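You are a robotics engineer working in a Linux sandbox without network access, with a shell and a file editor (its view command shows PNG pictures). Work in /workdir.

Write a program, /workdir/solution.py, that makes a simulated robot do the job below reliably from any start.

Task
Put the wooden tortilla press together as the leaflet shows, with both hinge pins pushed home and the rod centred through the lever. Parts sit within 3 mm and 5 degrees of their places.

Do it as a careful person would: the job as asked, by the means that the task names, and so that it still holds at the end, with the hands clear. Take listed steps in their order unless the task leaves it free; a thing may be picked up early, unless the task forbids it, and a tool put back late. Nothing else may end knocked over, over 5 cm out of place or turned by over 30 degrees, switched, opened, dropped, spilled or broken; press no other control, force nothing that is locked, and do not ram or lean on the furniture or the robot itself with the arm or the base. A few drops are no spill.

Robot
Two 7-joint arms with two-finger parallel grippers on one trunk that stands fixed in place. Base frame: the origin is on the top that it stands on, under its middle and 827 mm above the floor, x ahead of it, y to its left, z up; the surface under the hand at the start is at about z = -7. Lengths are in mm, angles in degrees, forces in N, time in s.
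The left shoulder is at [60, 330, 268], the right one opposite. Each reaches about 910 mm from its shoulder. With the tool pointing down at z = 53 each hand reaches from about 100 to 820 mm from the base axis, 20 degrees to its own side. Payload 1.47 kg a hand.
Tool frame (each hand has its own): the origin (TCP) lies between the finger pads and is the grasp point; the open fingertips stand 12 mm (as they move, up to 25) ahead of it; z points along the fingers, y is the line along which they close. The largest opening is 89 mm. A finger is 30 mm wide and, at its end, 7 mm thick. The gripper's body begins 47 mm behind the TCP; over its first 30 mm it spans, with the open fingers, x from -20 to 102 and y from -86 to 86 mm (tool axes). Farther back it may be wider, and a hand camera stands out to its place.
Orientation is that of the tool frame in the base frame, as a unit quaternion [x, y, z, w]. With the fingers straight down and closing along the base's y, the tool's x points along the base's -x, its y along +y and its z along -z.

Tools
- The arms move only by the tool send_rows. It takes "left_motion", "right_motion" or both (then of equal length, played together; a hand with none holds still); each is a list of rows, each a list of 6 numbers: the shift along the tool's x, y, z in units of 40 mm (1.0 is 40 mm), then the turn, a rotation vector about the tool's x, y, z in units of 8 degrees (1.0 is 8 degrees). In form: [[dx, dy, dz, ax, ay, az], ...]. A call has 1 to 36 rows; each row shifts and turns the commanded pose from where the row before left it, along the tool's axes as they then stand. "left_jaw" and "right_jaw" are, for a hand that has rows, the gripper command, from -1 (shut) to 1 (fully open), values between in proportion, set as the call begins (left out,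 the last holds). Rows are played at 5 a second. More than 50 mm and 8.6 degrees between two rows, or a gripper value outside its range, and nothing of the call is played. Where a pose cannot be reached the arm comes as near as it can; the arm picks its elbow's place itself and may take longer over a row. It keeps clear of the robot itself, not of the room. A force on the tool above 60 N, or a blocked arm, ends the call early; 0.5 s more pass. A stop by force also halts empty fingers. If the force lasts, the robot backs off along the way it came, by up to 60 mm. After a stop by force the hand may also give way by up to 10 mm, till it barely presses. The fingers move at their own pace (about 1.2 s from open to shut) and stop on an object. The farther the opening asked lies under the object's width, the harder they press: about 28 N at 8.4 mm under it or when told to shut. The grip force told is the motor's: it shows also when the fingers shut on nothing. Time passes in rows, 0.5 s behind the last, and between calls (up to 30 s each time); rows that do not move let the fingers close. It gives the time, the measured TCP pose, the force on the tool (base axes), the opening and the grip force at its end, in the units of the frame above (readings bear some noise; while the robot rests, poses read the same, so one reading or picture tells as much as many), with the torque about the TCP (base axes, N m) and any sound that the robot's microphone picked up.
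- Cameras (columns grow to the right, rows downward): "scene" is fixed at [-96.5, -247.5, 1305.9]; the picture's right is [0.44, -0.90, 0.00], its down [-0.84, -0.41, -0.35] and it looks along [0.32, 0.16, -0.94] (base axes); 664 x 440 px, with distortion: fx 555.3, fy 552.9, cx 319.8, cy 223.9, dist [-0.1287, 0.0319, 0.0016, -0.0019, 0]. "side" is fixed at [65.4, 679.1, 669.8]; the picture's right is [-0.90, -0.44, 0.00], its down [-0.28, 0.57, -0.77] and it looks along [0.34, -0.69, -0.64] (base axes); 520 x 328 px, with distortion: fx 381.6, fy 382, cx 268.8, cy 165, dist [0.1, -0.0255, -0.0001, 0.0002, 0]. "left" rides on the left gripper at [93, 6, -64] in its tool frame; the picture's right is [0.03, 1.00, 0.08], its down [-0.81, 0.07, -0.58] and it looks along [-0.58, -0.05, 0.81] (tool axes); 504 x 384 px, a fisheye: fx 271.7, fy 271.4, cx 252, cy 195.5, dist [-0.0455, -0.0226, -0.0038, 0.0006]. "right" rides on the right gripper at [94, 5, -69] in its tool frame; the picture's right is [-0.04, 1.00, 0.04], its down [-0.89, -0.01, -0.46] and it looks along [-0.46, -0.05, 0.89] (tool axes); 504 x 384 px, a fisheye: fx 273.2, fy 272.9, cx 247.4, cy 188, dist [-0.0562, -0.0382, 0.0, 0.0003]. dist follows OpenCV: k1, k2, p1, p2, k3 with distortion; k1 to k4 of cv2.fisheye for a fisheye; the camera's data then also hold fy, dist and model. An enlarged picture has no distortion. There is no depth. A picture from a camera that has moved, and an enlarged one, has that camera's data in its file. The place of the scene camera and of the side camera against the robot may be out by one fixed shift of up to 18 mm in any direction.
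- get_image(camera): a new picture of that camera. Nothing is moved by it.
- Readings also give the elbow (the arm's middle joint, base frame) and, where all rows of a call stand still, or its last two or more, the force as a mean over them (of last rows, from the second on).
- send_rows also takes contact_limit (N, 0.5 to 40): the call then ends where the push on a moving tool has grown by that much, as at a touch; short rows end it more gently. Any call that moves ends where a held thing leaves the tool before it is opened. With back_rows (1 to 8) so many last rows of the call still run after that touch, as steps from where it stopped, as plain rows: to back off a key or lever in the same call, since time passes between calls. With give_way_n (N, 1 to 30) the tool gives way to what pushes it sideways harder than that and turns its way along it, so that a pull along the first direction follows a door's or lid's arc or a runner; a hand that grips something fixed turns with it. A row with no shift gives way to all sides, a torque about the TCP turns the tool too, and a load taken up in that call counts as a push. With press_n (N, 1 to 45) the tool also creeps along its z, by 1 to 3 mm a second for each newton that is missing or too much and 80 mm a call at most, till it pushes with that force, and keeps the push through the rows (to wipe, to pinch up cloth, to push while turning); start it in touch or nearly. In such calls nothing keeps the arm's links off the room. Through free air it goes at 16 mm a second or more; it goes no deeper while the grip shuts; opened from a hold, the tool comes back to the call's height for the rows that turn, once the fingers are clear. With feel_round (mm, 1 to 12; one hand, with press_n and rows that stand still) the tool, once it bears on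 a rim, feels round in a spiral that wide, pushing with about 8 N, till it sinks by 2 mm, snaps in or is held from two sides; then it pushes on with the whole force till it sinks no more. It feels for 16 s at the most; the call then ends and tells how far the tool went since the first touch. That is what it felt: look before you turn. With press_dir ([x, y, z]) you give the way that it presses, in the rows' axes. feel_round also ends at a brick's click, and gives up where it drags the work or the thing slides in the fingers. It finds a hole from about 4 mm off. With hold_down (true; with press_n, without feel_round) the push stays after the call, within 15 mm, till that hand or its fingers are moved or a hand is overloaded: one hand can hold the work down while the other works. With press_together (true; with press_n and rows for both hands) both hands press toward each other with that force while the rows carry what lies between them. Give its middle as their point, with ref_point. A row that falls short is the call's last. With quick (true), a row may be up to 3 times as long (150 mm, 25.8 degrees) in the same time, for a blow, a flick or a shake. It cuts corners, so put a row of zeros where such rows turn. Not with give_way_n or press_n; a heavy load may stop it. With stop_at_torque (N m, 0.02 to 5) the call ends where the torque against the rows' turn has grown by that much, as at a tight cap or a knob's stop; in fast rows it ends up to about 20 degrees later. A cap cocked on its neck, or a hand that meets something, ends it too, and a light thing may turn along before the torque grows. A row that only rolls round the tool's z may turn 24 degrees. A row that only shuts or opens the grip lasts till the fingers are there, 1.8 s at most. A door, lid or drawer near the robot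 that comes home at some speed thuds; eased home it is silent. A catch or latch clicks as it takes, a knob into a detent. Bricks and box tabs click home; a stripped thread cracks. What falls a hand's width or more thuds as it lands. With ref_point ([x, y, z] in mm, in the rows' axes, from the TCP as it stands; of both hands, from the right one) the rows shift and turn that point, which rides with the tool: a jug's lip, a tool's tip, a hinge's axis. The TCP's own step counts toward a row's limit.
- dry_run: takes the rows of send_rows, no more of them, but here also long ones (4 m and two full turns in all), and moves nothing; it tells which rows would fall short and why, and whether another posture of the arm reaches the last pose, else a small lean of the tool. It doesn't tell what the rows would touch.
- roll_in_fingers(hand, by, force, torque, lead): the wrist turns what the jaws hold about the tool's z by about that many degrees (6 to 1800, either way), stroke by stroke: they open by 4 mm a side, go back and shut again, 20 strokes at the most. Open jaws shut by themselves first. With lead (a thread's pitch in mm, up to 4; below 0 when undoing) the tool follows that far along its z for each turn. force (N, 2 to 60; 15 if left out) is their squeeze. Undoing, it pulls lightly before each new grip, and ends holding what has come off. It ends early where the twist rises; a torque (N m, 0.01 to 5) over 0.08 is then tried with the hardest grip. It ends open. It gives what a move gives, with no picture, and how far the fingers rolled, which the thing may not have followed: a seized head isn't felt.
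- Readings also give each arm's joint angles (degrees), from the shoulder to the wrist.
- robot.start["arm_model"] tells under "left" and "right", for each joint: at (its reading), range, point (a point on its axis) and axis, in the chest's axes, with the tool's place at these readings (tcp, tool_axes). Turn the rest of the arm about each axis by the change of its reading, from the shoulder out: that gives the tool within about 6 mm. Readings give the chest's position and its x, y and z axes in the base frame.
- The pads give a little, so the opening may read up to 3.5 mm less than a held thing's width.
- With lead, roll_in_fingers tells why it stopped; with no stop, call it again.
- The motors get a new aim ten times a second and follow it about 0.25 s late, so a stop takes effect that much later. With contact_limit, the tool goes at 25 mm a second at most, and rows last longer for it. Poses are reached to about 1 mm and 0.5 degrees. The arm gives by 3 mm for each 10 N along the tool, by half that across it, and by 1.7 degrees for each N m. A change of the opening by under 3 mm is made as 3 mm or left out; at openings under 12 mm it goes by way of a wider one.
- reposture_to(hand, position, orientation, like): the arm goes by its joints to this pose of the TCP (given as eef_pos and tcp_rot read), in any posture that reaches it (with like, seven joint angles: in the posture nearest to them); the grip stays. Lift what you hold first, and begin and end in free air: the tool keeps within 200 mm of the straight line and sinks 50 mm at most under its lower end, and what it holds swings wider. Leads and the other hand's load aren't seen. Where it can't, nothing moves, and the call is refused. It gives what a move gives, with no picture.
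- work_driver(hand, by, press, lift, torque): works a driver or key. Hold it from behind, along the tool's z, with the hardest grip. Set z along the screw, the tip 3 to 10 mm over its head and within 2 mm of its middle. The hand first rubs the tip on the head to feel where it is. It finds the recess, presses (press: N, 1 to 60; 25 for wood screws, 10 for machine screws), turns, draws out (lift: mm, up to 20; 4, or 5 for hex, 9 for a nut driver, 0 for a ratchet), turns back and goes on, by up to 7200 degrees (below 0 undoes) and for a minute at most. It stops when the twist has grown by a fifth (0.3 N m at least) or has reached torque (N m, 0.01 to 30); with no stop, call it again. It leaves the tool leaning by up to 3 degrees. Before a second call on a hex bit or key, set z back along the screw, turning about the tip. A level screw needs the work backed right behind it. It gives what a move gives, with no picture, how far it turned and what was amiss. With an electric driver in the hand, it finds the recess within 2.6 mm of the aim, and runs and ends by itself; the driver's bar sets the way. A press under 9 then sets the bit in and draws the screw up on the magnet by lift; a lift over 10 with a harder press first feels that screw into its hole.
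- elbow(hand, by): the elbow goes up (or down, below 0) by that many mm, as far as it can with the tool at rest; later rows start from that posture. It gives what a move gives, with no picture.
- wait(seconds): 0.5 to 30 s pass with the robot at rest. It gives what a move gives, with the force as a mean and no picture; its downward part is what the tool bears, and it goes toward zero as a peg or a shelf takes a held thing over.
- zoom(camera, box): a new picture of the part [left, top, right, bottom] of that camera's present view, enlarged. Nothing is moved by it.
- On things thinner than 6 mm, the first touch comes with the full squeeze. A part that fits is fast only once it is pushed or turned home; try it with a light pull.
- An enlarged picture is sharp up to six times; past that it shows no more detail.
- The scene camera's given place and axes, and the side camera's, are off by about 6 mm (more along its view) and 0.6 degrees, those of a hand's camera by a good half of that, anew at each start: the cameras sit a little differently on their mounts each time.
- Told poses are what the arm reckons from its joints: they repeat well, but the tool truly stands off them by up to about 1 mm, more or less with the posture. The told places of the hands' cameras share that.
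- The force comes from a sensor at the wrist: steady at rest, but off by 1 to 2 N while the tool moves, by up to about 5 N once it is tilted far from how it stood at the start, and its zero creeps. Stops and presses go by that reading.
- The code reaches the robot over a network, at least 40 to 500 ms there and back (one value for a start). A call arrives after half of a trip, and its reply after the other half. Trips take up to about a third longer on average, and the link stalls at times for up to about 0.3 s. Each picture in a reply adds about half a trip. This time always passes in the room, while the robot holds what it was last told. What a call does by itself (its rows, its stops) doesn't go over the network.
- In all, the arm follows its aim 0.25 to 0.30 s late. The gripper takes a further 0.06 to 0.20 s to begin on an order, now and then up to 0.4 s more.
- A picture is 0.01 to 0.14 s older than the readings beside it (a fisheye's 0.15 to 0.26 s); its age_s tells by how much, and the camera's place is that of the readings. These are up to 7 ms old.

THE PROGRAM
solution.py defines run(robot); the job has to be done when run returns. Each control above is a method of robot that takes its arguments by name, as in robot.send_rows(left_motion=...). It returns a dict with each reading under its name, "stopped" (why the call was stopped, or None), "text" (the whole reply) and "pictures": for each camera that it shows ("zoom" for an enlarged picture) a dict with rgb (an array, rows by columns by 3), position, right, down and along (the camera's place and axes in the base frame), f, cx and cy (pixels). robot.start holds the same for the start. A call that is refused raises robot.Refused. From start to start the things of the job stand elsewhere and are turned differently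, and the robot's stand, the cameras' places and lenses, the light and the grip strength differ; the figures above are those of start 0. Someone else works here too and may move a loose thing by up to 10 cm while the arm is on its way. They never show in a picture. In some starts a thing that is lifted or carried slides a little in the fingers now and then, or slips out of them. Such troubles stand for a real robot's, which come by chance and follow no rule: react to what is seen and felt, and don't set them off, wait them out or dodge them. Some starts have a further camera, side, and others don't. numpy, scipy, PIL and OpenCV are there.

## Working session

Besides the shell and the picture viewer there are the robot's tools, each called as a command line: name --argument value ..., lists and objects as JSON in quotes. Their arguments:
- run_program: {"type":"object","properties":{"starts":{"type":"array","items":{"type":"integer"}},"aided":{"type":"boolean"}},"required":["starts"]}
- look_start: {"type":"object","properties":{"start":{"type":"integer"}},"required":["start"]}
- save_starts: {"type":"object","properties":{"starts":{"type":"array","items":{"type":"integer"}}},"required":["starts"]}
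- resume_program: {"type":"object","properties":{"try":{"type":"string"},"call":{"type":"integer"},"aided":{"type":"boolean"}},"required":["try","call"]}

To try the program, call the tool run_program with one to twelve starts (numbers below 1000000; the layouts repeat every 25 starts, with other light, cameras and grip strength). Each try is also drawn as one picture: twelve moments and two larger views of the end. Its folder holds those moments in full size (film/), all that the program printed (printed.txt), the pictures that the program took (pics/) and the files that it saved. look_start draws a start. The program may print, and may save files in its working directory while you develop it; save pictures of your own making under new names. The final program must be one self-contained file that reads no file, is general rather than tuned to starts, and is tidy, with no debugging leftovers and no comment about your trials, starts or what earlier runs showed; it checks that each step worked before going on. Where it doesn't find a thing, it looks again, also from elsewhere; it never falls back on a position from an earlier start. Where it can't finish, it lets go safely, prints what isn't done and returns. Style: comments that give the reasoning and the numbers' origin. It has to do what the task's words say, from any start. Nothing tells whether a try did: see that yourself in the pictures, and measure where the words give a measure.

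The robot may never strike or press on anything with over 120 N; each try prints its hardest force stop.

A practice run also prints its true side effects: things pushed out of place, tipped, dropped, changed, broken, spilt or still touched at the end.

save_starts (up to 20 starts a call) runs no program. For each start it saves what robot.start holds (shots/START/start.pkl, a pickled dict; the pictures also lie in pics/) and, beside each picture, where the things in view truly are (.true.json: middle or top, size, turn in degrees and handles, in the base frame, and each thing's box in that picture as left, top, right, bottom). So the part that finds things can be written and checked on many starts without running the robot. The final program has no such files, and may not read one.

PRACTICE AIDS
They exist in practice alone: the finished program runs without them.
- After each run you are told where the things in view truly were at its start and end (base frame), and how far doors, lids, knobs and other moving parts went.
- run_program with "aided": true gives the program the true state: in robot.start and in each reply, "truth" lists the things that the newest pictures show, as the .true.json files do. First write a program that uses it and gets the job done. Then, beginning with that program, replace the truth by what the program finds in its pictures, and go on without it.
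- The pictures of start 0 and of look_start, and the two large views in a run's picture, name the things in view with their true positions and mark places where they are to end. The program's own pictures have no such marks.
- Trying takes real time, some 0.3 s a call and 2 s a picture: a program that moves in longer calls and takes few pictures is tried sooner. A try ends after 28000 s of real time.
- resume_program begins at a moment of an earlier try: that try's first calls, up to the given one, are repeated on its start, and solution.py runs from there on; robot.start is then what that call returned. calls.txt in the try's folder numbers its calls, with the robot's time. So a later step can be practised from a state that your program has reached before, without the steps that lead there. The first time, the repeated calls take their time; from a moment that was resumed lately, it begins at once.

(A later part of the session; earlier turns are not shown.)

```bash
cd /workdir && bash seg.sh runs/037_start13 421 660 | grep -v cand; cat src/f_hand.py
```

```text
 421 MOVE pin right 4.18 [362.28 -382.39 33.09] -> [459.85 -80.49 42.85] True lean 17 15 [-21.77 -6.44 24.02] [0.97 -0.07 0.25] 33.856
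 431 jaws 89.0 88.5 0.1 [0.4 -0.3 -0.1] 315.4
 435 jaws 89.0 88.5 0.0 [0.7 -0.2 0 ] 319.6
 436 refit press 2 0.89 [0.11 0.3 -0.78 0 0 -0.04]
 436 pic 28
 437 base alone 0.9 [-0.06 0.09 0 0 0 0.02]
 439 jaws 89.0 88.5 0.0 [0.4 -0.3 -0.2] 323.4
 443 jaws 89.0 88.5 0.1 [0.4 -0.6 -0.1] 326.7
 445 refit pin 2 0.99 0.95 [-0.2 -0.1 -0.85 0.04 0.1 -0.39]
 445 pic 29
 447 jaws 33.9 33.6 0.1 [0.7 -0.5 -0.1] 330.2
 452 glide r [-13.8 32.5 90.7 0 0 0 ] err [-0.28 -0.53 0.16 0.12 -0.07 -0.21] F [0.6 -0.3 0 ] w 33.6 None 336.7
 455 refit pin 3 1.01 0.92 [-0.09 -0.03 0.1 0 0.25 0.02]
 455 pic 30
 456 glide r [-0.9 0 6.8 0 -0.2 0 ] err [0.18 0.07 0.3 0.14 0.17 -0.25] F [0.2 0 -0.4] w 33.9 None 339.4
 457 glide r [-3.1 0 23.2 0 0 0 ] err [-0.48 0.46 0.52 0.14 0.17 -0.25] F [0.5 -0.5 0 ] w 33.9 None 341.0
 458 jaws 0 17.7 22.8 [0.6 -0.5 -0.1] 342.4
 458 slant pin 25 [-6.57 107.49 0 ] [-6.57 107.49 0 ]
 459 glide r [1.1 -2.1 -7.7 0 0 0 ] err [-0.19 0.07 0.15 0.14 0.17 -0.25] F [0.4 -0.5 -0.6] w 17.7 None 343.4
 461 glide r [115.3 -65.4 -89.1 0 0 0 ] err [0.08 -0.18 -0.41 0.14 0.17 -0.25] F [0.4 -0.2 -0.3] w 17.7 None 345.5
 465 in hand pin 0.85 1.006 [-0.4 0.15 -0.22 0 -0.02 -0.16]
 465 pic 31
 465 glance 54
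 466 refit press 1 0.91 [0.15 -0.19 -0.01 0 0 -0.02]
 466 pic 32
 471 glide r [-24.3 0 90.7 0 0 0.2] err [0.05 -0.05 -0.23 0.06 -0.22 -0.29] F [0.5 -0.3 -0.6] w 17.7 None 354.7
 474 jaws 0 0.0 18.9 [0.2 -0.4 0.2] 357.5
 480 BRACE left [451.71 61.28 86.18] 20
 483 glide l [14. 16.6 59.7 0 0 0 ] err [-0.13 -0.07 -0.61 0.12 0.02 -0.09] F [0.7 -0.5 0.5] w 0.0 None 367.3
 491 press l 38 {'give_way_n': 2, 'hold_down': True} [0.6 2.6 8.4 0.4 2.7 -1.3] F [0.3 -2.4 39. ] None 371.3
 494 in hand pin 0.56 1.004 [-0.01 -0.03 -0.09 0.01 -0.01 -0.09]
 494 pic 33
 494 glance 47
 495 refit press 1 0.89 [-0.11 0.39 0.02 0 0 0 ]
 495 pic 34
 498 glide r [4. 0.4 1.1 0 0 0.1] err [0.27 -0.03 -0.44 -0.17 0.08 0.09] F [0.2 -0.6 -0.4] w 17.7 None 374.0
 500 glide r [7.7 0 2.1 0 0 0 ] err [-1.32 -0.14 -0.25 -0.19 0.08 0.25] F [0.7 -2.7 -0.3] w 17.7 None 375.2
 503 glide r [7.7 0.1 2.1 0 0 0 ] err [-5.71 0.4 -0.59 -0.02 -0.56 0.35] F [0.7 -11.2 -0.2] w 17.7 None 376.4
 506 glide r [6. -0.3 1.2 0 0 0 ] err [-7.3 0.4 -0.59 -0.09 -0.81 0.34] F [0.5 -12.9 -0.5] w 17.1 None 377.6
 509 glide r [5.3 -0.2 1.1 0 0 0 ] err [-7.7 0.39 -0.5 0.04 -0.8 0.53] F [0.4 -13.7 -0.4] w 17.1 None 378.6
 512 glide r [4.9 -0.2 1.1 0 0 0 ] err [-8.47 0.79 -1.74 -0.03 -0.88 0.51] F [0 -15. 1.4] w 17.1 None 379.7
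 514 SLIP at [461.1 -98.8 67.8]
 520 press l 1 {'give_way_n': 2} [4. -7.3 0.2 1.1 0.6 -0.6] F [0.1 -0.6 0 ] None 383.4
 523 glide l [-11.1 -20.7 -66.9 0 0 0 ] err [0.48 -0.05 0.38 -0.08 0.08 0 ] F [0 -0.4 -0.5] w 0.0 None 384.6
 533 TROUBLE Lost('a part slipped out of the fingers')
 540 glide r [22.2 0.2 -82.4 0 0 0 ] err [-0.45 0.77 -0.41 -0.01 0.01 0.08] F [0.5 -0.5 -0.5] w 0.0 None 392.8
 543 jaws 89.0 88.8 0.1 [0.6 -0.4 -0.2] 396.6
 545 jaws 89.0 88.8 0.0 [0.4 -0.4 -0.2] 399.1
 547 jaws 89.0 88.8 0.1 [0.4 -0.4 -0.1] 401.7
 550 jaws 89.0 88.8 0.1 [0.5 -0.5 -0.2] 404.2
 552 jaws 89.0 88.8 0.1 [0.1 -0.5 -0.5] 407.3
 555 jaws 89.0 88.8 0.0 [0.3 -0.4 -0.2] 410.4
 557 jaws 89.0 88.8 0.0 [0.3 -0.5 0 ] 412.8
 560 jaws 89.0 88.8 0.1 [0.2 -0.5 -0.3] 415.2
 563 jaws 89.0 88.8 0.0 [0.5 -0.2 -0.2] 418.4
 565 jaws 89.0 88.8 0.1 [0.6 -0.3 -0.1] 420.8
 567 jaws 89.0 88.8 0.1 [0.7 -0.1 -0.1] 423.1
 569 jaws 89.0 88.8 0.0 [0.4 -0.5 -0.4] 425.4
 582 jaws 89.0 88.8 0.1 [0.2 -0.6 0.5] 442.1
 584 jaws 89.0 88.8 0.1 [0.6 -0.1 0.7] 444.4
 586 jaws 89.0 88.8 0.1 [0.2 -0.4 -0.1] 446.9
 588 jaws 89.0 88.8 0.1 [0.6 -0.2 0.3] 449.3
 590 jaws 89.0 88.8 0.1 [0.2 -0.3 0.2] 451.7
 592 jaws 89.0 88.8 0.0 [0.2 -0.8 0.1] 454.8
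 594 jaws 89.0 88.8 0.0 [0.2 -0.3 0 ] 457.2
 596 jaws 89.0 88.8 0.1 [0.3 -0.3 0.4] 459.8
 599 jaws 89.0 88.8 0.0 [0.3 -0.2 0.6] 462.9
 602 jaws 89.0 88.8 0.1 [-0.1 -0.3 -0.3] 466.1
 604 jaws 89.0 88.8 0.1 [-0.6 -1.2 -0.9] 468.5
 606 jaws 89.0 88.8 0.0 [-0.2 -1. -0.1] 470.8
 607 survey pic 35
 615 press 0.75 [-1.24 -0.22 0.59 0 0 0.45]
 616 reconcile (np.float64(0.65), np.float64(1.0), array([345.84, -4.18, 14.75])) (np.float64(0.61), np.float64(1.0), array([345.77, -3.84, 15.41]))
 659 SURVEY 2 missing []


# ---------------------------------------------------------------------------
# One hand: its moves and its camera
# ---------------------------------------------------------------------------

class Trouble(Exception):
    """A step did not go as planned."""


class Lost(Trouble):
    """Something is not where it was thought to be."""


class NoWay(Trouble):
    """An arm cannot get somewhere."""


def rows_between(start, end, count):
    """Rows for a straight move; their units are 40 mm and 8 degrees. The robot rounds a row's
    shift to 0.1 mm, so each row makes up for the rounding of those before it."""
    whole, reached, rows = offset(start, end), pose(), []
    for k in range(1, count + 1):
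        step = offset(reached, nudge(whole * k / count))
        step[:3] = step[:3].round(1)
        reached = reached @ nudge(step)
        rows.append((step / [40, 40, 40, 8, 8, 8]).tolist())
    return rows


class Hand:
    OPEN = 89.0

    def __init__(self, robot, name):
        start = robot.start
        self.robot, self.name = robot, name
        self.arm = Arm(start["arm_model"][name], pose(np.array(start["chest axes"]).T, start["chest position"]))
        self.shoulder = self.arm.points[0]
        self.read(start)
        self.aim = self.T
        self.lens = start["pictures"][name]
        self.mount = inv(self.T) @ camera_pose(self.lens)
        self.told_mounts = [self.mount]
        self.calibrated, self.cast = False, 0.0
        self.load, self.load_width = None, 0.0  # the part in the fingers, posed in the tool frame
        self.refused = []  # tool poses that turned out to be of no use
        self.side = np.sign(self.shoulder[1])
        # Turned out and back so far that the shoulder's motor, which is on each arm's left, is out of the way.
        self.parked = np.array([15 * self.side - 145, -6, 0, 113, 0, 73, 0])
        x, y, z = self.mount[:3, 3]
        # Gripper body, cable box, camera, its bracket and wrist, each with about 4 mm to spare.
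        self.body = np.array([box((-24, 35), 55, (-80, -45)), box((-37, 42), 55, (-160, -75)),
                              box((-59, -30), 22, (-122, -76)),
                              box((x - 26, x + 25), (y - 26, y + 26), (z - 42, z + 9)),
                              box((30, x), (y - 22, y + 22), (-150, z - 20)), box(48, 48, (-310, -150))])

    def read(self, reply):
        self.T = pose(Rotation.from_quat(reply[self.name + "_tcp_rot"]).as_matrix(), reply[self.name + "_eef_pos"])
        self.q = np.array(reply[self.name + "_joint angles"])
        self.width = reply[self.name + "_width"]
        self.force = np.array(reply[self.name + "_ft_force"])
        self.stopped = reply.get("stopped")
        self.reply = reply  # dev

    def solids(self, T, width, load=None):
        solids = placed(T, np.r_[finger_boxes(width), self.body])
        return np.r_[solids, placed(T @ load.T, load.shape.boxes)] if load else solids

    def forearm(self, q):
        """Cubes that cover the wrist's knuckle and the forearm."""
        _, joints, _ = self.arm.forward(q)
        middles = np.linspace(joints[0, 5], joints[0, 3], 5)
        return placed(pose(), box(45, 45, 45) + middles[:, None])

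    def bulk(self, postures, width=30):
        """The room that the arm takes in some postures: the gripper's solids, and balls (middle and
        radius) round its column, links and motor housings, sized by where the robot stops itself."""
        tools, at, axis = self.arm.forward(postures)
        at, axis, tcp = at.swapaxes(0, 1), axis.swapaxes(0, 1), tools[:, :3, 3]
        links = [(at[j] - less * axis[j], at[j] + more * axis[j], 63) for j, less, more in ((1, 45, 72), (3, 55, 55), (5, 35, 35))]
        links += [(at[1] * (1, 1, 0), at[1] - 125 * Z, 77), (at[1] - 100 * Z, at[1], 66), (at[1], at[2], 63),
                  ((at[1] + 2 * at[3]) / 3, at[3], 95), (at[3], at[5], 78),
                  (tcp - 320 * tools[:, :3, 2], tcp - 170 * tools[:, :3, 2], 62)]
        starts, ends, radii = zip(*links)
        balls = np.c_[np.linspace(starts, ends, 5, axis=2).reshape(-1, 3), np.repeat(radii, 5 * len(tools))]
        return balls, np.concatenate([self.solids(T, width)[:-1] for T in tools])

    def obey(self, reply, may_stop=False):
        """Take in a call's reply, and raise what was not meant to happen."""
        self.read(reply)
        if self.stopped:
            self.aim = self.T
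        if self.load and self.width < self.load_width - 4:
            self.load = None
            note("SLIP at", self.T[:3, 3])  # dev
            raise Lost("a part slipped out of the fingers")
        if self.stopped and not may_stop:
            raise Lost(self.stopped)

    def swing(self, q):
        """Go by the joints to a posture."""
        T = self.arm.tool_at(q)
        note("  swing", self.name, T[:3, 3].round(), q.round(), "from", self.q.round(), self.reply["time_s"])  # dev
        try:
            reply = self.robot.reposture_to(hand=self.name, position=T[:3, 3].tolist(), like=q.tolist(),
                                            orientation=Rotation.from_matrix(T[:3, :3]).as_quat().tolist())
        except self.robot.Refused as refusal:
            raise NoWay(str(refusal)) from None
        self.aim = T
        self.obey(reply)

    def reaches(self, path):
        """Whether the robot would pass some poses in straight lines from here."""
        rows = [row for start, end in zip([self.aim] + path, path) for row in rows_between(start, end, 6)]
        reply = self.robot.dry_run(**{self.name + "_motion": rows})
        if "short" in reply["text"]: note("  DRY", reply["text"][-150:])  # dev
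        return self.name + " hand would fall short" not in reply

    def send(self, rows, width=None, **options):
        jaw = {} if width is None else {self.name + "_jaw": float(np.clip(2 * width / self.OPEN - 1, -1, 1))}
        self.obey(self.robot.send_rows(**{self.name + "_motion": np.asarray(rows, float).tolist()}, **jaw, **options),
                  may_stop=bool(options))

    def glide(self, goal, speed=120.0, **options):
        """Move in a straight line at `speed` mm/s. A row lasts 0.2 s, and it adds to the pose
        last commanded, not to the one reached."""
        start, whole = self.aim, offset(self.aim, goal)
        count = int(np.clip(np.ceil(max(np.linalg.norm(whole[:3]) / (0.2 * speed),
                                        np.linalg.norm(whole[3:]) / 5)), 1, 36))
        self.aim = goal
        self.send(rows_between(start, goal, count), **options)
        if self.stopped:
            gone = offset(start, self.T)[:3] @ whole[:3] / max(whole[:3] @ whole[:3], 1e-6)
            self.aim = start @ nudge(whole * np.r_[[gone] * 3, [np.clip(gone, 0, 1)] * 3])
            aside = (self.T - self.aim)[:3, 3]  # by more than 1.5 mm, it has given way for good
            self.aim[:3, 3] += unit(aside) * max(0, np.linalg.norm(aside) - 1.5)
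        note("  glide", self.name[0], whole.round(1), "err", offset(goal, self.T).round(2), "F", self.force, "w", self.width, self.stopped and self.stopped[26:70], self.reply["time_s"])  # dev

    def lower(self, goal):
        """Go down gently, since something may have been moved into the way."""
        self.glide(goal, 25, contact_limit=6)
        if gap(self.T, goal)[0] > 3:
            raise Lost("the hand met something")

    def drive(self, goal, most):
        """Push on to a pose with at most about `most` N; gives by how much it fell short. The arm
        yields by a millimetre to every 1.5 N, sideways too, which would cant a pin in its bore.
        So the aim is led by what the readings lack, and taken back at the end. It also gives
        way to a push from the side, which would wedge the pin."""
        way, idle = unit(goal[:3, 3] - self.aim[:3, 3]), self.force
        for _ in range(30):
            lack, felt = goal[:3, 3] - self.T[:3, 3], self.force - idle
            short, spare = lack @ way, most + felt @ way
            if short < 0.5 or spare < 0:
                break
            aside = lack - short * way
            aside = unit(aside) * np.clip(np.linalg.norm(aside) - 0.6, 0, 0.7)  # poses scatter by 0.6 mm anyway
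            aside += (felt - (felt @ way) * way) / 4
            self.glide(pose(at=min(short, 8, 1.5 + spare / 2.5) * way + aside) @ self.aim, 14)
        self.glide(pose(at=-short * way) @ goal, 25)
        return short

    def coax(self, goal, spread):
        """Ease the rod on to a pose; tells whether it got there. Where it sticks, more force would only
        lever the tall posts out. So it touches lightly at places scattered within `spread` mm of its
        way (by the golden angle), which finds the bore and works the lever into line."""
        way = unit(goal[:3, 3] - self.aim[:3, 3])
        for k in range(14):
            end = pose(at=spread * np.sqrt(k / 13) * carry(turn(way, 137.5 * (k - 1)), -Z)) @ goal
            short = (end - self.aim)[:3, 3] @ way
            if k:
                self.glide(pose(at=-(short + 0.5) * way) @ end, 5)
            self.glide(end, 4, contact_limit=1.8 + k / 10)
            if (end - self.aim)[:3, 3] @ way < 1:
                return True
        return False

    def press(self, way, force, rows, run=None, **options):
        """Let the robot press along a direction of the base frame for some rows, and then all along a run."""
        rows = [[0] * 6] * rows + ([] if run is None else rows_between(self.aim, pose(at=run) @ self.aim, 14))
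        self.send(rows, press_n=force, press_dir=(way @ self.T[:3, :3]).tolist(), **options)
        note("  press", self.name[0], force, options, offset(self.aim, self.T).round(1), "F", self.force, self.stopped and self.stopped[26:90], self.reply["time_s"])  # dev
        self.aim = self.T

    def jaws(self, width):
        if abs(width - self.width) > 1:
            self.send(np.zeros((1, 6)), width)
        note("  jaws", round(width, 1), self.width, self.reply[self.name + "_grip_force"], self.force, self.reply["time_s"])  # dev

    def rest(self):
        self.obey(self.robot.wait(seconds=0.5))

    def window(self, T, point, radius):
        """The box of the fisheye picture that shows a ball round a point, with the tool at T,
        and the share of it that is within the frame."""
        p = carry(inv(T @ self.mount), point)
        if p[2] < 30:
            return None, 0.0
        half = min(radius / p[2], 0.6)
        lens = self.lens
        K = np.array([[lens["f"], 0, lens["cx"]], [0, lens["fy"], lens["cy"]], [0, 0, 1]])
        corners = p[:2] / p[2] + half * np.array([[[-1.0, -1], [1, -1], [-1, 1], [1, 1]]])
        u, v = np.sort(cv2.fisheye.distortPoints(corners, K, np.array(lens["dist"], float))[0], axis=0).T
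        wanted = np.array([[u[1], v[1]], [u[2], v[2]]])
        within = np.clip(wanted, 0, lens["rgb"].shape[1::-1])
        return within.ravel().tolist(), np.diff(within, axis=0).prod() / max(np.diff(wanted, axis=0).prod(), 1)

    def zoom(self, point, radius):
        frame, share = self.window(self.T, point, radius)
        if share < 0.3:
            return None
        picture = self.robot.zoom(camera=self.name, box=frame)["pictures"]["zoom"]
        self.told_mounts.append(inv(self.T) @ camera_pose(picture))
        return picture

    def in_sight(self, T):
        """What hides things from the camera with the tool at T."""
        return [gripper_in_sight(T, self.width)] + ([self.load.at(T @ self.load.T)] if self.load else [])

    def views(self, point, radius):
        """A list with an enlarged view of a ball round a point; empty if that is out of sight."""
        picture = self.zoom(point, radius)
        if picture is None:
            return []
        # The camera's pose is told with more digits than the tool's, so it gives the tool's.
        told = np.mean(self.told_mounts, 0)
        tool = camera_pose(picture) @ inv(pose(Rotation.from_matrix(told[:3, :3]).as_matrix(), told[:3, 3]))
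        return [View(picture, tool @ self.mount, self.in_sight(tool), self.cast)]

    def calibrate(self):
        """The camera's told place is up to 9 mm out; the open fingers show where it really
        is, and their grey pads show its colour cast."""
        pictures = [self.zoom(carry(self.T, (0, side * 47, 0)), 33) for side in (-1, 1)]
        views = [View(p, self.mount) for p in pictures if p]
        outline = open_finger_outline(88.7)
        T = fit(outline, pose(), views, freedom(pose(), self.mount, (2.5, 2.5, 5), 0.3), tolerance=0.25).T
        T, score, *_ = fit(outline, T, views, freedom(pose(), self.mount, (0.5, 0.5, 1), 1), tolerance=0.2,
                           search=False)
        note("calibrate", self.name, round(score, 2), offset(self.mount, inv(T) @ self.mount))  # dev
        if score > 0.6:
            self.mount, self.calibrated = inv(T) @ self.mount, True
            pads = carry(T, list(itertools.product((-8, 0, 8), (-44.3, 44.3), (-15, -5, 5))))
            self.cast = np.median(np.vstack([v.sample(v.pixels(pads))[v.shows(pads)] for v in views]), 0) * (0, 1, 1)
```

View /workdir/runs/037_start13/film.png

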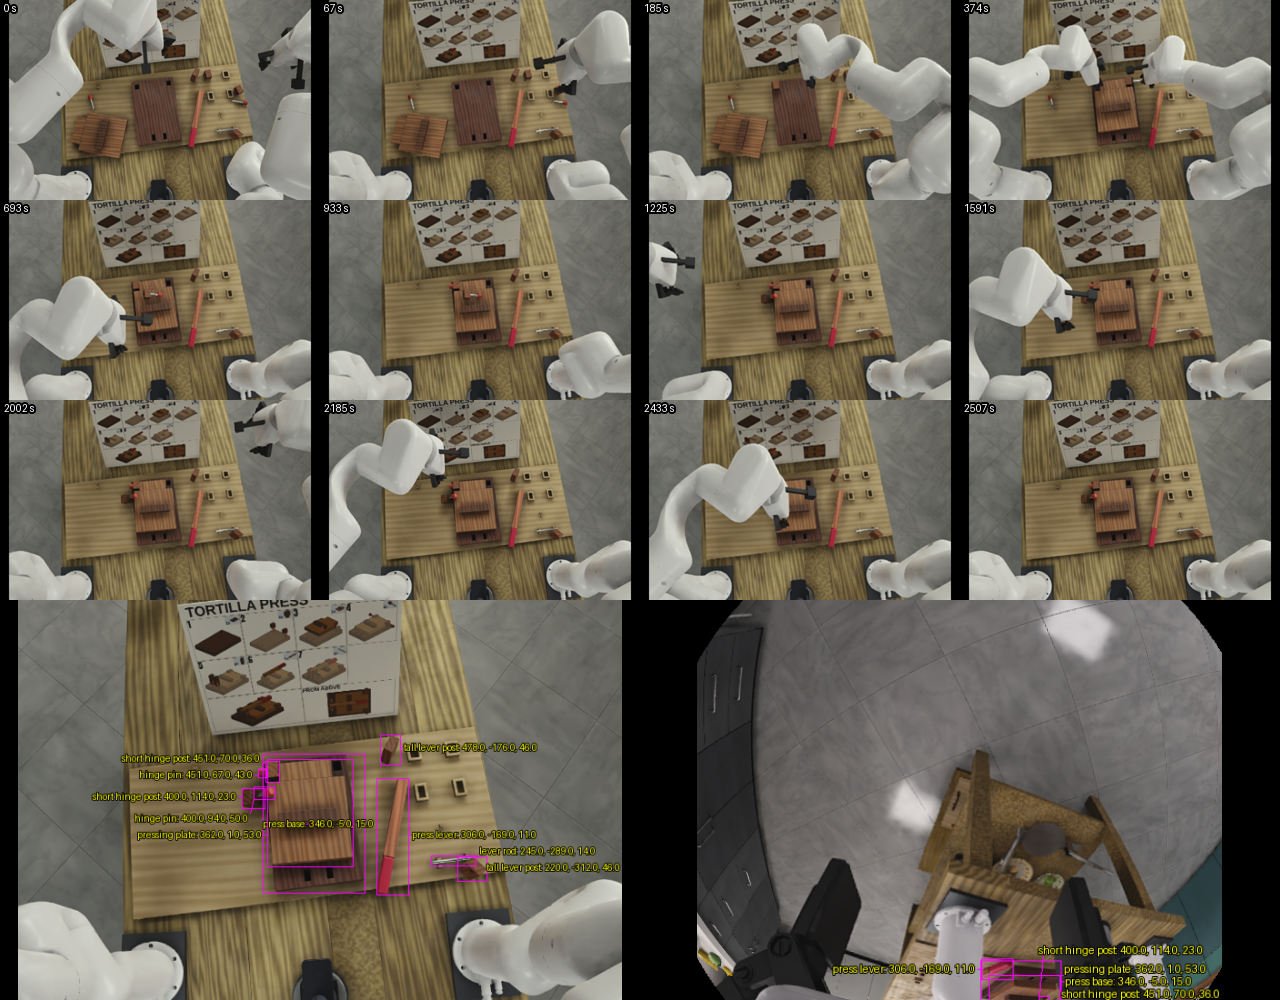

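```bash
cd /workdir && S='-E swing|jaws' bash seg.sh runs/037_start13 607 910 | grep -E -v "cand (board|leaflet|tall|lever|rod)"; sed -n 1,330p src/g_plan.py
```

```text
 607 survey pic 35
 615 press 0.75 [-1.24 -0.22 0.59 0 0 0.45]
 616 reconcile (np.float64(0.65), np.float64(1.0), array([345.84, -4.18, 14.75])) (np.float64(0.61), np.float64(1.0), array([345.77, -3.84, 15.41]))
 645 cand pin 2 1.98 0.97 0.72 0.97 False [402.21 267.45 7.11] [-0.11 0 0.99]
 645 cand pin 1 1.42 0.89 0.63 0.8 False [460.98 -95.76 36.63] [0.1 0 0.99]
 659 SURVEY 2 missing []
 676 MOVE pin left 6.49 [462.82 -129.67 51.68] -> [400 0 60.79] False lean 6 6 [-32.28 0 18.4 ] [-1. 0 -0.] 33.856
 700 refit pin 2 0.88 0.92 [-0.13 -2.26 -0.84 -0.43 -0.26 -4.24]
 700 pic 36
 700 TROUBLE Trouble('the pin lies otherwise than thought')
 717 MOVE pin left 7.01 [462.55 -129.7 50.68] -> [400 0 60.79] False lean 6 6 [-32.28 0 18.4 ] [-1. 0 -0.] 33.856
 734 refit pin 2 0.95 0.91 [0.17 1.67 2.23 0.01 -5.52 4.5 ]
 734 pic 37
 734 TROUBLE Trouble('the pin lies otherwise than thought')
 748 refit press 4 0.61 [-0.39 -0.05 -0.6 0 0 0.21]
 748 pic 38
 748 base alone 0.68 [0.44 0.32 0.09 0 0 -0.21]
 749 level 0.82 [0.07 -0.32 0 0 0 -0.26] free 0.83 [-0.12 -0.27 -0.18 0.08 0.14 -0.3 ]
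 749 refit short post 4 0.82 1.0 [0.62 -0.58 0 0 0 -0.39]
 749 pic 39
 749 SEEN finally short post [0.32 0 0.26]
 749 level 0.83 [2.11 -0.58 0 0 0 -0.4 ] free 0.85 [2.14 -0.61 0.26 0.01 0.04 -0.36]
 749 refit short post 4 0.83 1.0 [2.33 -0.52 0 0 0 -0.48]
 749 pic 40
 749 SEEN finally short post [2.19 0 0.4 ]
 750 level 0.63 [-0.21 -0.62 0 0 0 0.26] free 0.64 [-0.22 -0.63 -0.05 0.03 0 0.27]
 750 refit plate 4 0.63 1.0 [-0.58 -0.44 0 0 0 0.27]
 750 pic 41
 750 SEEN finally plate [0.65 0 0.26]
 759 MOVE pin left 6.54 [462.83 -116.85 54.4 ] -> [400 0 60.29] False lean 12 6 [-17.48 0 20.29] [-1. 0 -0.] 33.856
 774 refit pin 2 0.92 0.93 [0.11 0.21 0.04 0.03 -0.16 0.14]
 774 pic 42
 781 glide l [13.9 0 67.2 0 0 0 ] err [-0.25 -0.15 0.24 0.12 -0.06 -0.03] F [0.9 -0.6 0.5] w 33.9 None 574.5
 783 refit pin 3 0.92 0.87 [0 -0.01 -0.01 0 -0.05 0 ]
 783 pic 43
 784 glide l [1.4 0 6.9 0 -0.1 0 ] err [0.04 -0.11 -0.26 0.12 -0.01 -0.03] F [0.1 -0.6 0.4] w 33.9 None 577.0
 785 glide l [5.4 0 26. 0 0 0 ] err [-0.22 -0.24 0.41 0.12 -0.01 -0.03] F [0.3 -1.2 0.5] w 33.9 None 578.9
 789 glide l [-20.8 0 -99.7 0 0 0 ] err [0 0.68 -0.19 0.12 -0.01 -0.03] F [0.9 -1.5 0.3] w 17.7 None 581.9
 794 in hand pin 0.77 0.999 [0.32 -0.09 0.09 0 -0.01 -0.06]
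 794 pic 44
 795 glide l [-0.3 0.1 -0.1 0 0 0.1] err [0.41 0.11 0.15 -0.23 -0.28 -0.24] F [0.4 -1. 0.1] w 17.7 None 586.0
 800 glide l [-6.5 0 59.7 0 0 0 ] err [0.37 -0.09 -0.43 -0.15 -0.03 -0.23] F [0.2 -1.4 1.9] w 17.7 None 589.2
 805 glide l [-1.7 0 15.9 0 0 0 ] err [0.35 0.21 -7.68 -0.15 0.13 -0.23] F [0.3 -1. 1.6] w 17.7 nd): the force on the tool changed by as muc 591.9
 808 glide l [3.8 0 -34.8 0 0 0 ] err [0.18 0.21 -0.48 -0.15 0.13 -0.23] F [1. -0.7 0.1] w 27.3 None 593.9
 808 glide l [3.3 0 -30.7 0 0 0 ] err [0.39 -0.09 0.31 -0.15 0.13 -0.23] F [0.2 -0.8 0.5] w 27.3 None 595.0
 816 flat 0.32 [2.1 0.05 0.24 -0.01 0 0.06] free 0.38 [-0.39 0 3.59 0 0.1 0 ]
 816 refit pin 2 0.43 0.56 [0.27 0.34 -0.25 -0.11 -3.4 1.39]
 816 pic 45
 816 SEEN pin None
 826 MOVE pin left 3.6 [406.34 -30.21 88.16] -> [451.2 67.09 42.65] True lean 15 0 [-32.28 -6.13 22.89] [-1. 0 -0.] 33.856
 839 refit press 2 0.83 [-0.01 0.1 0.53 0 0 0.08]
 839 pic 46
 839 base alone 0.82 [0.04 0.04 0.01 0 0 -0.15]
 847 refit pin 2 0.45 0.67 [-0.83 1.4 0.6 -0.2 -0.03 3.88]
 847 pic 47
 851 glide l [-2.1 -17.8 37.2 0 0 0 ] err [0 0.12 0.05 -0.11 0.11 0.15] F [0.5 -1. 0.7] w 33.9 None 639.6
 853 flat 0.52 [0.39 1.52 0.23 -0.25 0 2.32] free 0.52 [-0.41 0 3.76 0.01 -3.34 0 ]
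 854 refit pin 3 0.52 0.69 [0.49 1.81 -3.25 -0.26 3.29 3.32]
 854 pic 48
 855 glide l [-2.9 -0.2 8.4 0.3 4. -2.4] err [-0.1 -0.07 -0.41 0.1 -0.03 -0.25] F [0.7 -0.8 0.8] w 33.9 None 642.5
 856 glide l [-2.3 0 22. 0 0 0 ] err [0.35 0.22 0.68 0.11 -0.19 -0.27] F [0.8 -0.7 0.9] w 33.9 None 644.1
 859 glide l [7.7 18.3 -68.2 0 0 0 ] err [-0.54 0.49 0.31 0.01 -0.12 -0.19] F [-0.3 -0.9 0.1] w 17.7 None 646.8
 868 in hand pin 0.65 1.001 [0.02 0.08 5.92 -0.03 -24.01 -0.12]
 868 pic 49
 868 TROUBLE Trouble('the pin has turned in the fingers')
 872 glide l [0 0 -4.3 0 0 0 ] err [-0.08 0.05 -0.01 -0.16 0.18 0.25] F [0.7 -0.7 0.2] w 17.7 None 655.8
 874 MOVE pin left 1.68 [406.4 -19.72 89.82] -> [396.11 -0.01 61.02] False lean 33 33 [-24.05 -7.14 26.36] [-0.91 -0.1 0.39] 0
 883 in hand pin 0.81 1.003 [0.12 0.01 -0.03 0 0.01 -0.05]
 883 pic 50
 884 glide l [-0.1 0 0 0 0 0 ] err [-0.25 0.24 -0.11 0.17 0.03 -0.25] F [0.9 -1. 0.5] w 17.7 None 664.3
 888 glide l [-28.9 -15.2 49.5 0 0 0 ] err [0.84 0.38 -0.56 0.19 -0.12 -0.27] F [0.6 -1.3 2.5] w 17.7 None 667.3
 895 glide l [-7.8 -4.1 13.4 0 0 0 ] err [1.93 0.15 -2.62 0.19 -0.12 -0.27] F [0.2 -0.2 1.8] w 17.7 nd): the force on the tool changed by as muc 670.9
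 897 glide l [16.7 0 -30.8 0 0 0 ] err [0.07 -0.12 -0.33 0.26 -0.04 -0.24] F [1.1 -1.2 1.1] w 27.3 None 672.9
 898 glide l [17.7 9.3 -30.3 0 0 0 ] err [-0.49 -0.13 0.19 0.29 -0.05 -0.31] F [0.5 -0.7 0.6] w 27.3 None 674.0
 904 refit pin 2 0.38 0.57 [-0.17 0.07 0.09 0.09 0 -0.86]
 904 pic 51
 904 TROUBLE Lost('the pin is not where it was')


# ---------------------------------------------------------------------------
# Where parts belong, and how to hold them
# ---------------------------------------------------------------------------

class Seat:
    """A part's place in the base's frame; it goes in along its own axis `way`, by `depth` mm."""

    def __init__(self, kind, T, way, depth):
        self.kind, self.T, self.way, self.depth = kind, T, way, depth


Grasp = namedtuple("Grasp", "T width cost")  # the tool in the part's frame; width 0 is a push
Goal = namedtuple("Goal", "T run seat")  # where a part is left, and its last stretch in its own frame
Move = namedtuple("Move", "cost hand part grasp opening goal")

STEEPEST = 62  # picking with more of a lean, the cable box would touch the table
HEADROOM = 135  # the finished press stands 114 mm above the table


def leaflet_steps(s):
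    """The leaflet's steps 2 to 7 (step 1 is the base, which lies ready)."""
    def pair(kind, x, y, z, way, depth):
        return [Seat(kind, shift(side * x * s, y * s, z * s) @ turn(Z, 90 + 90 * side), way, depth * s)
                for side in (-1, 1)]

    def single(kind, y, z, way, depth):
        return pair(kind, 0, y, z, way, depth)[:1]

    return {"short posts in the wide-set mortises": pair("short post", 68, 110.5, 21, -Z, 18),
            "plate between the short posts": single("plate", 20.1, 38, -Z, 30),
            "hinge pins pushed home": pair("pin", 64.5, 110.5, 28.3, X, 48),
            "tall posts in the close-set mortises": pair("tall post", 22.75, -112, 43, -Z, 18),
            "lever between the tall posts": single("lever", -1.8, 72, -Z, 28),
            "rod centred through the lever": single("rod", -112, 72.2, X, 79.8)}


def symmetries(kind):
    """Turns of a part that leave it looking the same."""
    flips = (0,) if kind in ("base", "plate", "lever", "pin") else (0, 180)
    rolls = range(-60, 61, 15) if kind in ROUND else (0,)
    return [turn(Z, flip) @ turn(X, roll) for flip in flips for roll in rolls]


def nearest_form(kind, wanted, T):
    """Of the poses that look the same as `wanted`, the one nearest to T."""
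    best = max((wanted @ S for S in symmetries(kind)), key=lambda P: np.trace(P[:3, :3].T @ T[:3, :3]))
    return best @ turn(X, offset(best, T)[3]) if kind in ROUND else best


def droop(kind, out):
    """By how many degrees a part hangs down in its bore when it is so far out of its seat. The rod
    tips once its middle is outside the post, which begins at 33 mm, as far as its play allows."""
    return np.clip((abs(out) - 34) / 4, 0, 4) * np.sign(out) * (kind == "rod")


def reach(shape, way):
    """How far a shape reaches from its origin along one of its own directions."""
    return extent(placed(pose(), shape.boxes), way)[1]


def corners(shape, margin):
    """The corners of a box round a shape."""
    return np.array(list(itertools.product(*zip(shape.boxes.min((0, 1)) - margin, shape.boxes.max((0, 1)) + margin))))


def nearest_rest(part):
    """The resting pose with the same side up as a part has."""
    return max(resting_poses(part.kind, part.shape, every=True), key=lambda T: T[2, :3] @ part.T[2, :3])


def holds(part):
    """Where a part can be pinched: the box between the pads, the spot aimed at, a cost, and
    planes (normal, least distance) that the fingertips must not cross."""
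    boxes, up = part.shape.boxes, part.T[2, :3]
    face = boxes[2 * (part.kind == "plate")]
    floor = -reach(part.shape, -up)

    def line(cylinder):
        """A cylinder touches the pads along a line, which has to lie 2.5 mm inside them."""
        return box((cylinder[0, 0] + 3, cylinder[1, 0]), cylinder[1, 1], 2.5)

    if part.kind == "pin":
        # Best with the pads short of the head's inner face: then it goes home in one push.
        neck, (rest,) = face[1, 0], resting_poses("pin", part.shape)
        ground = rest[2, :3], 1.5 - rest[2, 3]
        return [(line(face), (neck - 12, 0, 3.5), 0, [ground, (-X, 1.5 - neck)]),
                (line(face), (neck - 2, 0, 6), 0.5, [ground]),
                *[(line(boxes[1]), (neck + x, 0, 6), 1, [ground, (X, neck + 3)]) for x in (12, 28)]]
    if part.kind == "rod":
        # Off the middle, so that more of it goes in, yet between its cradles; else it lies flat.
        return [(line(face), (side * x, 0, 4), cost, [(up, floor + lowest)]) for side in (-1, 1)
                for x, cost, lowest in ((4, 0, -6), (7, 0, -6), (5, 2, 1), (22, 7, 1))]
    limits = [(up, floor + 2.5), (Z, face[0, 2] + 3)]
    if part.kind == "plate":
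        return [(face, face.mean(0), 0, limits)]
    if part.kind == "lever":
        return [(face, (0, y, 0), abs(y) / 25, limits) for y in range(-76, 77, 19)]
    if up[2] < -0.7:  # a post on its head is laid on one of its sides next
        return [(face, (0, 0, 6), 0, [limits[0]] + [(side, 1 - reach(part.shape, side)) for side in (X, -X, Y, -Y)])]
    top = face[1, 2] - 12
    return [(face, (0, 0, z), (top - z) / 100, limits) for z in np.arange(top, face[0, 2] + 15, -22)]


def grasps(part, step):
    """Ways to pinch a part as it lies, with the tool leaning by multiples of `step` degrees."""
    yaws = (0, 90, 180, 270) if "post" in part.kind else (90, 270) if part.kind == "lever" else (0, 180)
    rolls = [turn(X, by) for by in np.arange(-30, 31, step) if part.kind in ROUND or not by]
    rolls += [turn(Y, 90)] * (part.kind == "lever")
    for (face, spot, cost, limits), yaw, roll, pitch in itertools.product(holds(part), yaws, rolls,
                                                                          np.arange(-180, 180, step)):
        G = roll @ turn(Z, yaw) @ DOWN @ turn(Y, pitch)
        if lean(part.T @ G) > STEEPEST:
            continue
        across = np.abs(G[:3, 1]).argmax()
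        width = face[1, across] - face[0, across]
        x, y, z = G[:3, :3].T
        tip = spot + 11 * z - ((spot - face.mean(0)) @ y) * y
        for normal, least in 3 * limits:
            short = least - (tip @ normal - 15.3 * abs(x @ normal) - (width / 2 + 12) * abs(y @ normal))
            way = unit(normal - (normal @ y) * y)
            tip = tip + way * max(short, 0) / max(way @ normal, 0.1)
        G[:3, 3] = tip - fingertip(width) * z
        touching = np.stack(np.meshgrid(*(face[:, i].mean() if i == across else np.linspace(*face[:, i], 40)
                                          for i in range(3))), -1)
        on_pad = (np.abs((touching - tip) @ x) < 15) & (np.abs((touching - tip) @ z + 19.5) < 19.5)
        share = on_pad.mean() * np.diff(face, axis=0).prod() / width / (70 if part.kind in ROUND else 600)  # mm²
        if share > 0.3:
            # A pin that slides back under its push should slide into the pads, not out at their tips.
            yield Grasp(G, width, cost + 2 * max(0, 1 - share) + 4 * max(0, -z[0]) * (part.kind == "pin"))


def pushes(part, way):
    """Ways to set the side of the shut fingers, 7 mm above their tips, behind a round part."""
    for yaw, roll, pitch in itertools.product((0, 180), range(-30, 31, 15), range(-30, 31, 15)):
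        G = turn(X, roll) @ turn(Z, yaw) @ DOWN @ turn(Y, pitch)
        G[:3, 3] = -way * (reach(part.shape, -way) + 14.8 / np.cos(np.radians(pitch))) - (fingertip(0) - 7) * G[:3, 2]
        yield Grasp(G, 0, (pitch / 25) ** 2)


def tips_on(T):
    """The tool pose, turned as T is, at which the shut fingertips rest on T's origin from above."""
    lowest = np.clip(-20 * T[2, :2], -1, 1) * (13, 7)  # the corner that touches
    return T @ shift(*-lowest, -fingertip(0))


def way_in(goal):
    """A part's poses from the start of its run to where it is left."""
    return [goal.T @ pose(at=-share * goal.run) for share in (1, 0.5, 0)]


# ---------------------------------------------------------------------------
# Free space: postures, routes and viewpoints
# ---------------------------------------------------------------------------

def between_arms(first, second):
    """What is left between two arms' bulks beyond the robot's own margin of about 20 mm, up to 15 mm."""
    (balls, solids), (other_balls, other_solids) = first, second
    return min((cdist(balls[:, :3], other_balls[:, :3]) - balls[:, 3:] - other_balls[:, 3]).min(),
               from_balls(solids, other_balls) - 4, from_balls(other_solids, balls) - 4,
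               clearance(solids, other_solids, 35) - 20)


class Bench:
    """What is known of the table and the things on it, and the room that they leave."""

    def __init__(self, hands):
        self.hands = hands
        self.table, self.scale, self.shapes = -7.0, 1.0, make_shapes(1.0)
        self.fixed, self.press, self.loose = [], [], []  # press: the base, then what is mounted
        self.at_first = [], []  # the views of the first survey, and the things that they showed
        self.doubted = []  # parts that a close look did not find, or that lay where no hand gets
        # The robot's own mast, and the round columns of its arms on their square plates.
        self.trunk = placed(pose(), np.array([box(32, 32, (0, 900)), box(62, 62, (0, 40))] + [
            box(x, y, (-30, top)) + (*hand.shoulder[:2], 0) for hand in hands
            for x, y, top in ((72, 42, 330), (42, 72, 330), (66, 66, 1))]))
        self.parked = {self.other(hand): hand.bulk(hand.parked) for hand in hands}

    @property
    def base(self):
        return self.press[0]

    def other(self, hand):
        return self.hands[hand is self.hands[0]]

    def things(self, without=()):
        return [t for t in self.fixed + self.press + self.loose if t not in without]

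    def solids(self, without=()):
        table = placed(shift(z=self.table), np.array([box((-100, 1100), 500, (-40, 0))]))
        return np.concatenate([table, self.trunk] + [t.solids() for t in self.things(without)])

    def put_press(self, T):
        change = T @ inv(self.base.T)
        for thing in self.press:
            thing.T = change @ thing.T

    def seats(self):
        return [seat for seats in leaflet_steps(self.scale).values() for seat in seats]

    def from_seat(self, part, seat):
        return offset(nearest_form(part.kind, self.base.T @ seat.T, part.T), part.T)

    def misfit(self, part, seat):
        """How far a part is from a seat: sideways, in height, and in degrees."""
        step = self.from_seat(part, seat)
        return np.array([np.linalg.norm(step[:2]), abs(step[2]), np.linalg.norm(step[3:])])

    def engaged(self, part, seat):
        """Whether a part is somewhere on its way into a seat."""
        if part.kind != seat.kind:
            return False
        step = self.from_seat(part, seat)
        along = step[:3] @ seat.way
        return abs(along) < seat.depth - 2 and np.linalg.norm(step[:3] - along * seat.way) < 9 \
            and np.linalg.norm(step[3:]) < 15

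    def seat_of(self, part):
        return next((seat for seat in self.seats() if self.engaged(part, seat)), None)

    def locked(self, part):
        """Whether a pin or the rod has been put through a part."""
        return any(t.kind in ROUND and self.seat_of(t) and clearance(t.solids(), part.solids()) < -2
                   for t in self.things([part]))

    def lodged(self, kind, T, seat):
        """The pose in which a part that is at about T would rest in a seat; a round one may stick out."""
        home = nearest_form(kind, self.base.T @ seat.T, upright(kind, T))
        out = offset(home, T)[0] * (kind in ROUND)
        mouth = np.sign(out) * 33 * self.scale
        return home @ shift(mouth) @ turn(Y, droop(kind, out / self.scale)) @ shift(out - mouth)

    def ground(self, points, without):
        """The height of the level top under each of some points: the table, the board, the base or the plate."""
        heights = np.full(len(points), self.table)
        for thing in self.things(without):
            if thing.kind in ("board", "base", "plate"):
                top = thing.shape.boxes[0, 1, 2]
                feet = carry(inv(thing.T), points) * (1, 1, 0) + (0, 0, top - 1)
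                over = box_distance(feet, thing.shape.boxes) <= 0
                heights[over] = np.maximum(heights[over], thing.T[2, 3] + top)
        return heights

    def laid_flat(self, part, T):
        """The pose in which a part that is at about T would lie on level ground; T itself where there is none."""
        rest = nearest_rest(part.at(T))
        spin = T @ inv(rest)
        flat = shift(*T[:2, 3]) @ turn(Z, np.degrees(np.arctan2(spin[1, 0] - spin[0, 1], spin[0, 0] + spin[1, 1]))) @ rest
        heights = self.ground(carry(flat, corners(part.shape, -3)), [part])
        room = clearance(part.at(raised(flat, heights[0] + 2)).solids(), self.solids([part]))
        return raised(flat, heights[0]) if np.ptp(heights) < 1 and room > -1.5 else T

    def aloft(self, hand, T, load=None):
        """The pose straight above T at which the hand and its load pass over everything."""
        return raised(T, self.table + HEADROOM - extent(hand.solids(T, 30, load))[0])

    def inward(self, point):
        """The shortest way from a point to over the board's middle part. The table ends with the board."""
        board, = [t for t in self.fixed if t.kind == "board"]
        along = carry(inv(board.T), point)[0]
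        return (np.clip(along, -270, 270) - along) * board.T[:3, 0]

    def postures(self, hand, path, obstacles):
        """The series of postures for a path of tool poses that leave the arm room, each with its cost."""
        if any(max(gap(path[0], T)) < 5 for T in hand.refused):
            return
        for postures, cost in hand.arm.solve(path, hand.q):
            if min(clearance(hand.forearm(q), obstacles) for q in postures) > 3:
                room = between_arms(hand.bulk(postures), self.parked[hand])
                if room > -10:  # the robot mostly allows that much less than is reckoned here
                    yield postures, cost + (max(0, 4 - room) / 5) ** 2

    def posture(self, hand, path, obstacles):
        return next(self.postures(hand, path, obstacles), (None, np.inf))

    def viewpoints(self, hand, points, radius, liked, eyes, others):
        """Postures, with the tool near the `liked` pose, from which the camera sees most of the points,
        and sees them from another side than the earlier `eyes` did; the best first."""
        target, _ = ball(points)
        heading = np.degrees(np.arctan2(-liked[0, 1], liked[1, 1]))
        stances = [liked] + [turn(Z, heading + yaw) @ DOWN @ tilt for yaw in (0, -45, 45, -90, 90, 180)
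                             for tilt in (pose(), turn(Y, 20), turn(X, 20), turn(X, -20))]
        options = [self.aloft(hand, liked)]
        for stance, u, v in itertools.product(stances, (-0.35, 0, 0.35), (-0.45, -0.15, 0.15)):
            T = self.aloft(hand, stance)
            camera = T @ hand.mount
            ray = camera[:3, :3] @ unit(np.array([u, v, 1]))
            if ray[2] < -0.5:
                distance = max((target[2] - camera[2, 3]) / ray[2], radius / 0.55)
                options.append(pose(at=target - distance * ray - camera[:3, 3]) @ T)

        # A long thing shows its height only to eyes that lie apart across it.
        _, (long, wide, _), (axis, _, _) = np.linalg.svd((points - points.mean(0)) * (1, 1, 0), full_matrices=False)
        across = np.eye(3) - (1 - np.sqrt(wide / long)) * np.outer(axis, axis)

        def merit(T):
            eye = (T @ hand.mount)[:3, 3]
            seen = 1 - hidden(points, eye, [gripper_in_sight(T, Hand.OPEN), *others]).mean()
            seen *= hand.window(T, target, radius)[1]
            apart = min([35] + [angle(across @ (eye - target), across @ (e - target)) for e in eyes]) / 35
            distance, twist = gap(liked, T)
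            return seen * (1 + 2 * apart) - (max(0, angle(eye - target, Z) - 30) / 25) ** 2 - distance / 1500 - twist / 250

        obstacles = self.solids()
        for T in sorted(options, key=merit, reverse=True):
            if clearance(hand.solids(T, Hand.OPEN), obstacles, 16) > 15:
                postures, cost = self.posture(hand, [T], obstacles)
                if cost < 4 and between_arms(hand.bulk(postures, Hand.OPEN), self.parked[hand]) > 5:
                    yield postures[0]


class Route:
    """Finds the postures to pass so that an arm's swing meets nothing."""

    STEPS = np.array([4, 4, 4, 4, 7, 7, 12])  # degrees of each joint that move the hand by about 40 mm
    random = np.random.default_rng(0)

    def __init__(self, bench, hand, end):
        other = bench.other(hand)
        self.bench, self.hand, self.end = bench, hand, end
        self.obstacles, self.other = bench.solids(), other.bulk(other.q, other.width)
        wanted = 15, 12, HEADROOM, -15, 0  # but the way need not be much better than its ends
        self.least = np.min([wanted, self.margins(hand.q), self.margins(end)], 0) - (2, 3, 12, 15, 25)

    def margins(self, q):
        """The room to things and to the other arm, the height, how upright the tool is, and how far in its load."""
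        bench, hand, T = self.bench, self.hand, self.hand.arm.tool_at(q)
        solids = hand.solids(T, hand.width, hand.load)
        return (clearance(np.r_[solids, hand.forearm(q)], self.obstacles, 15),
```

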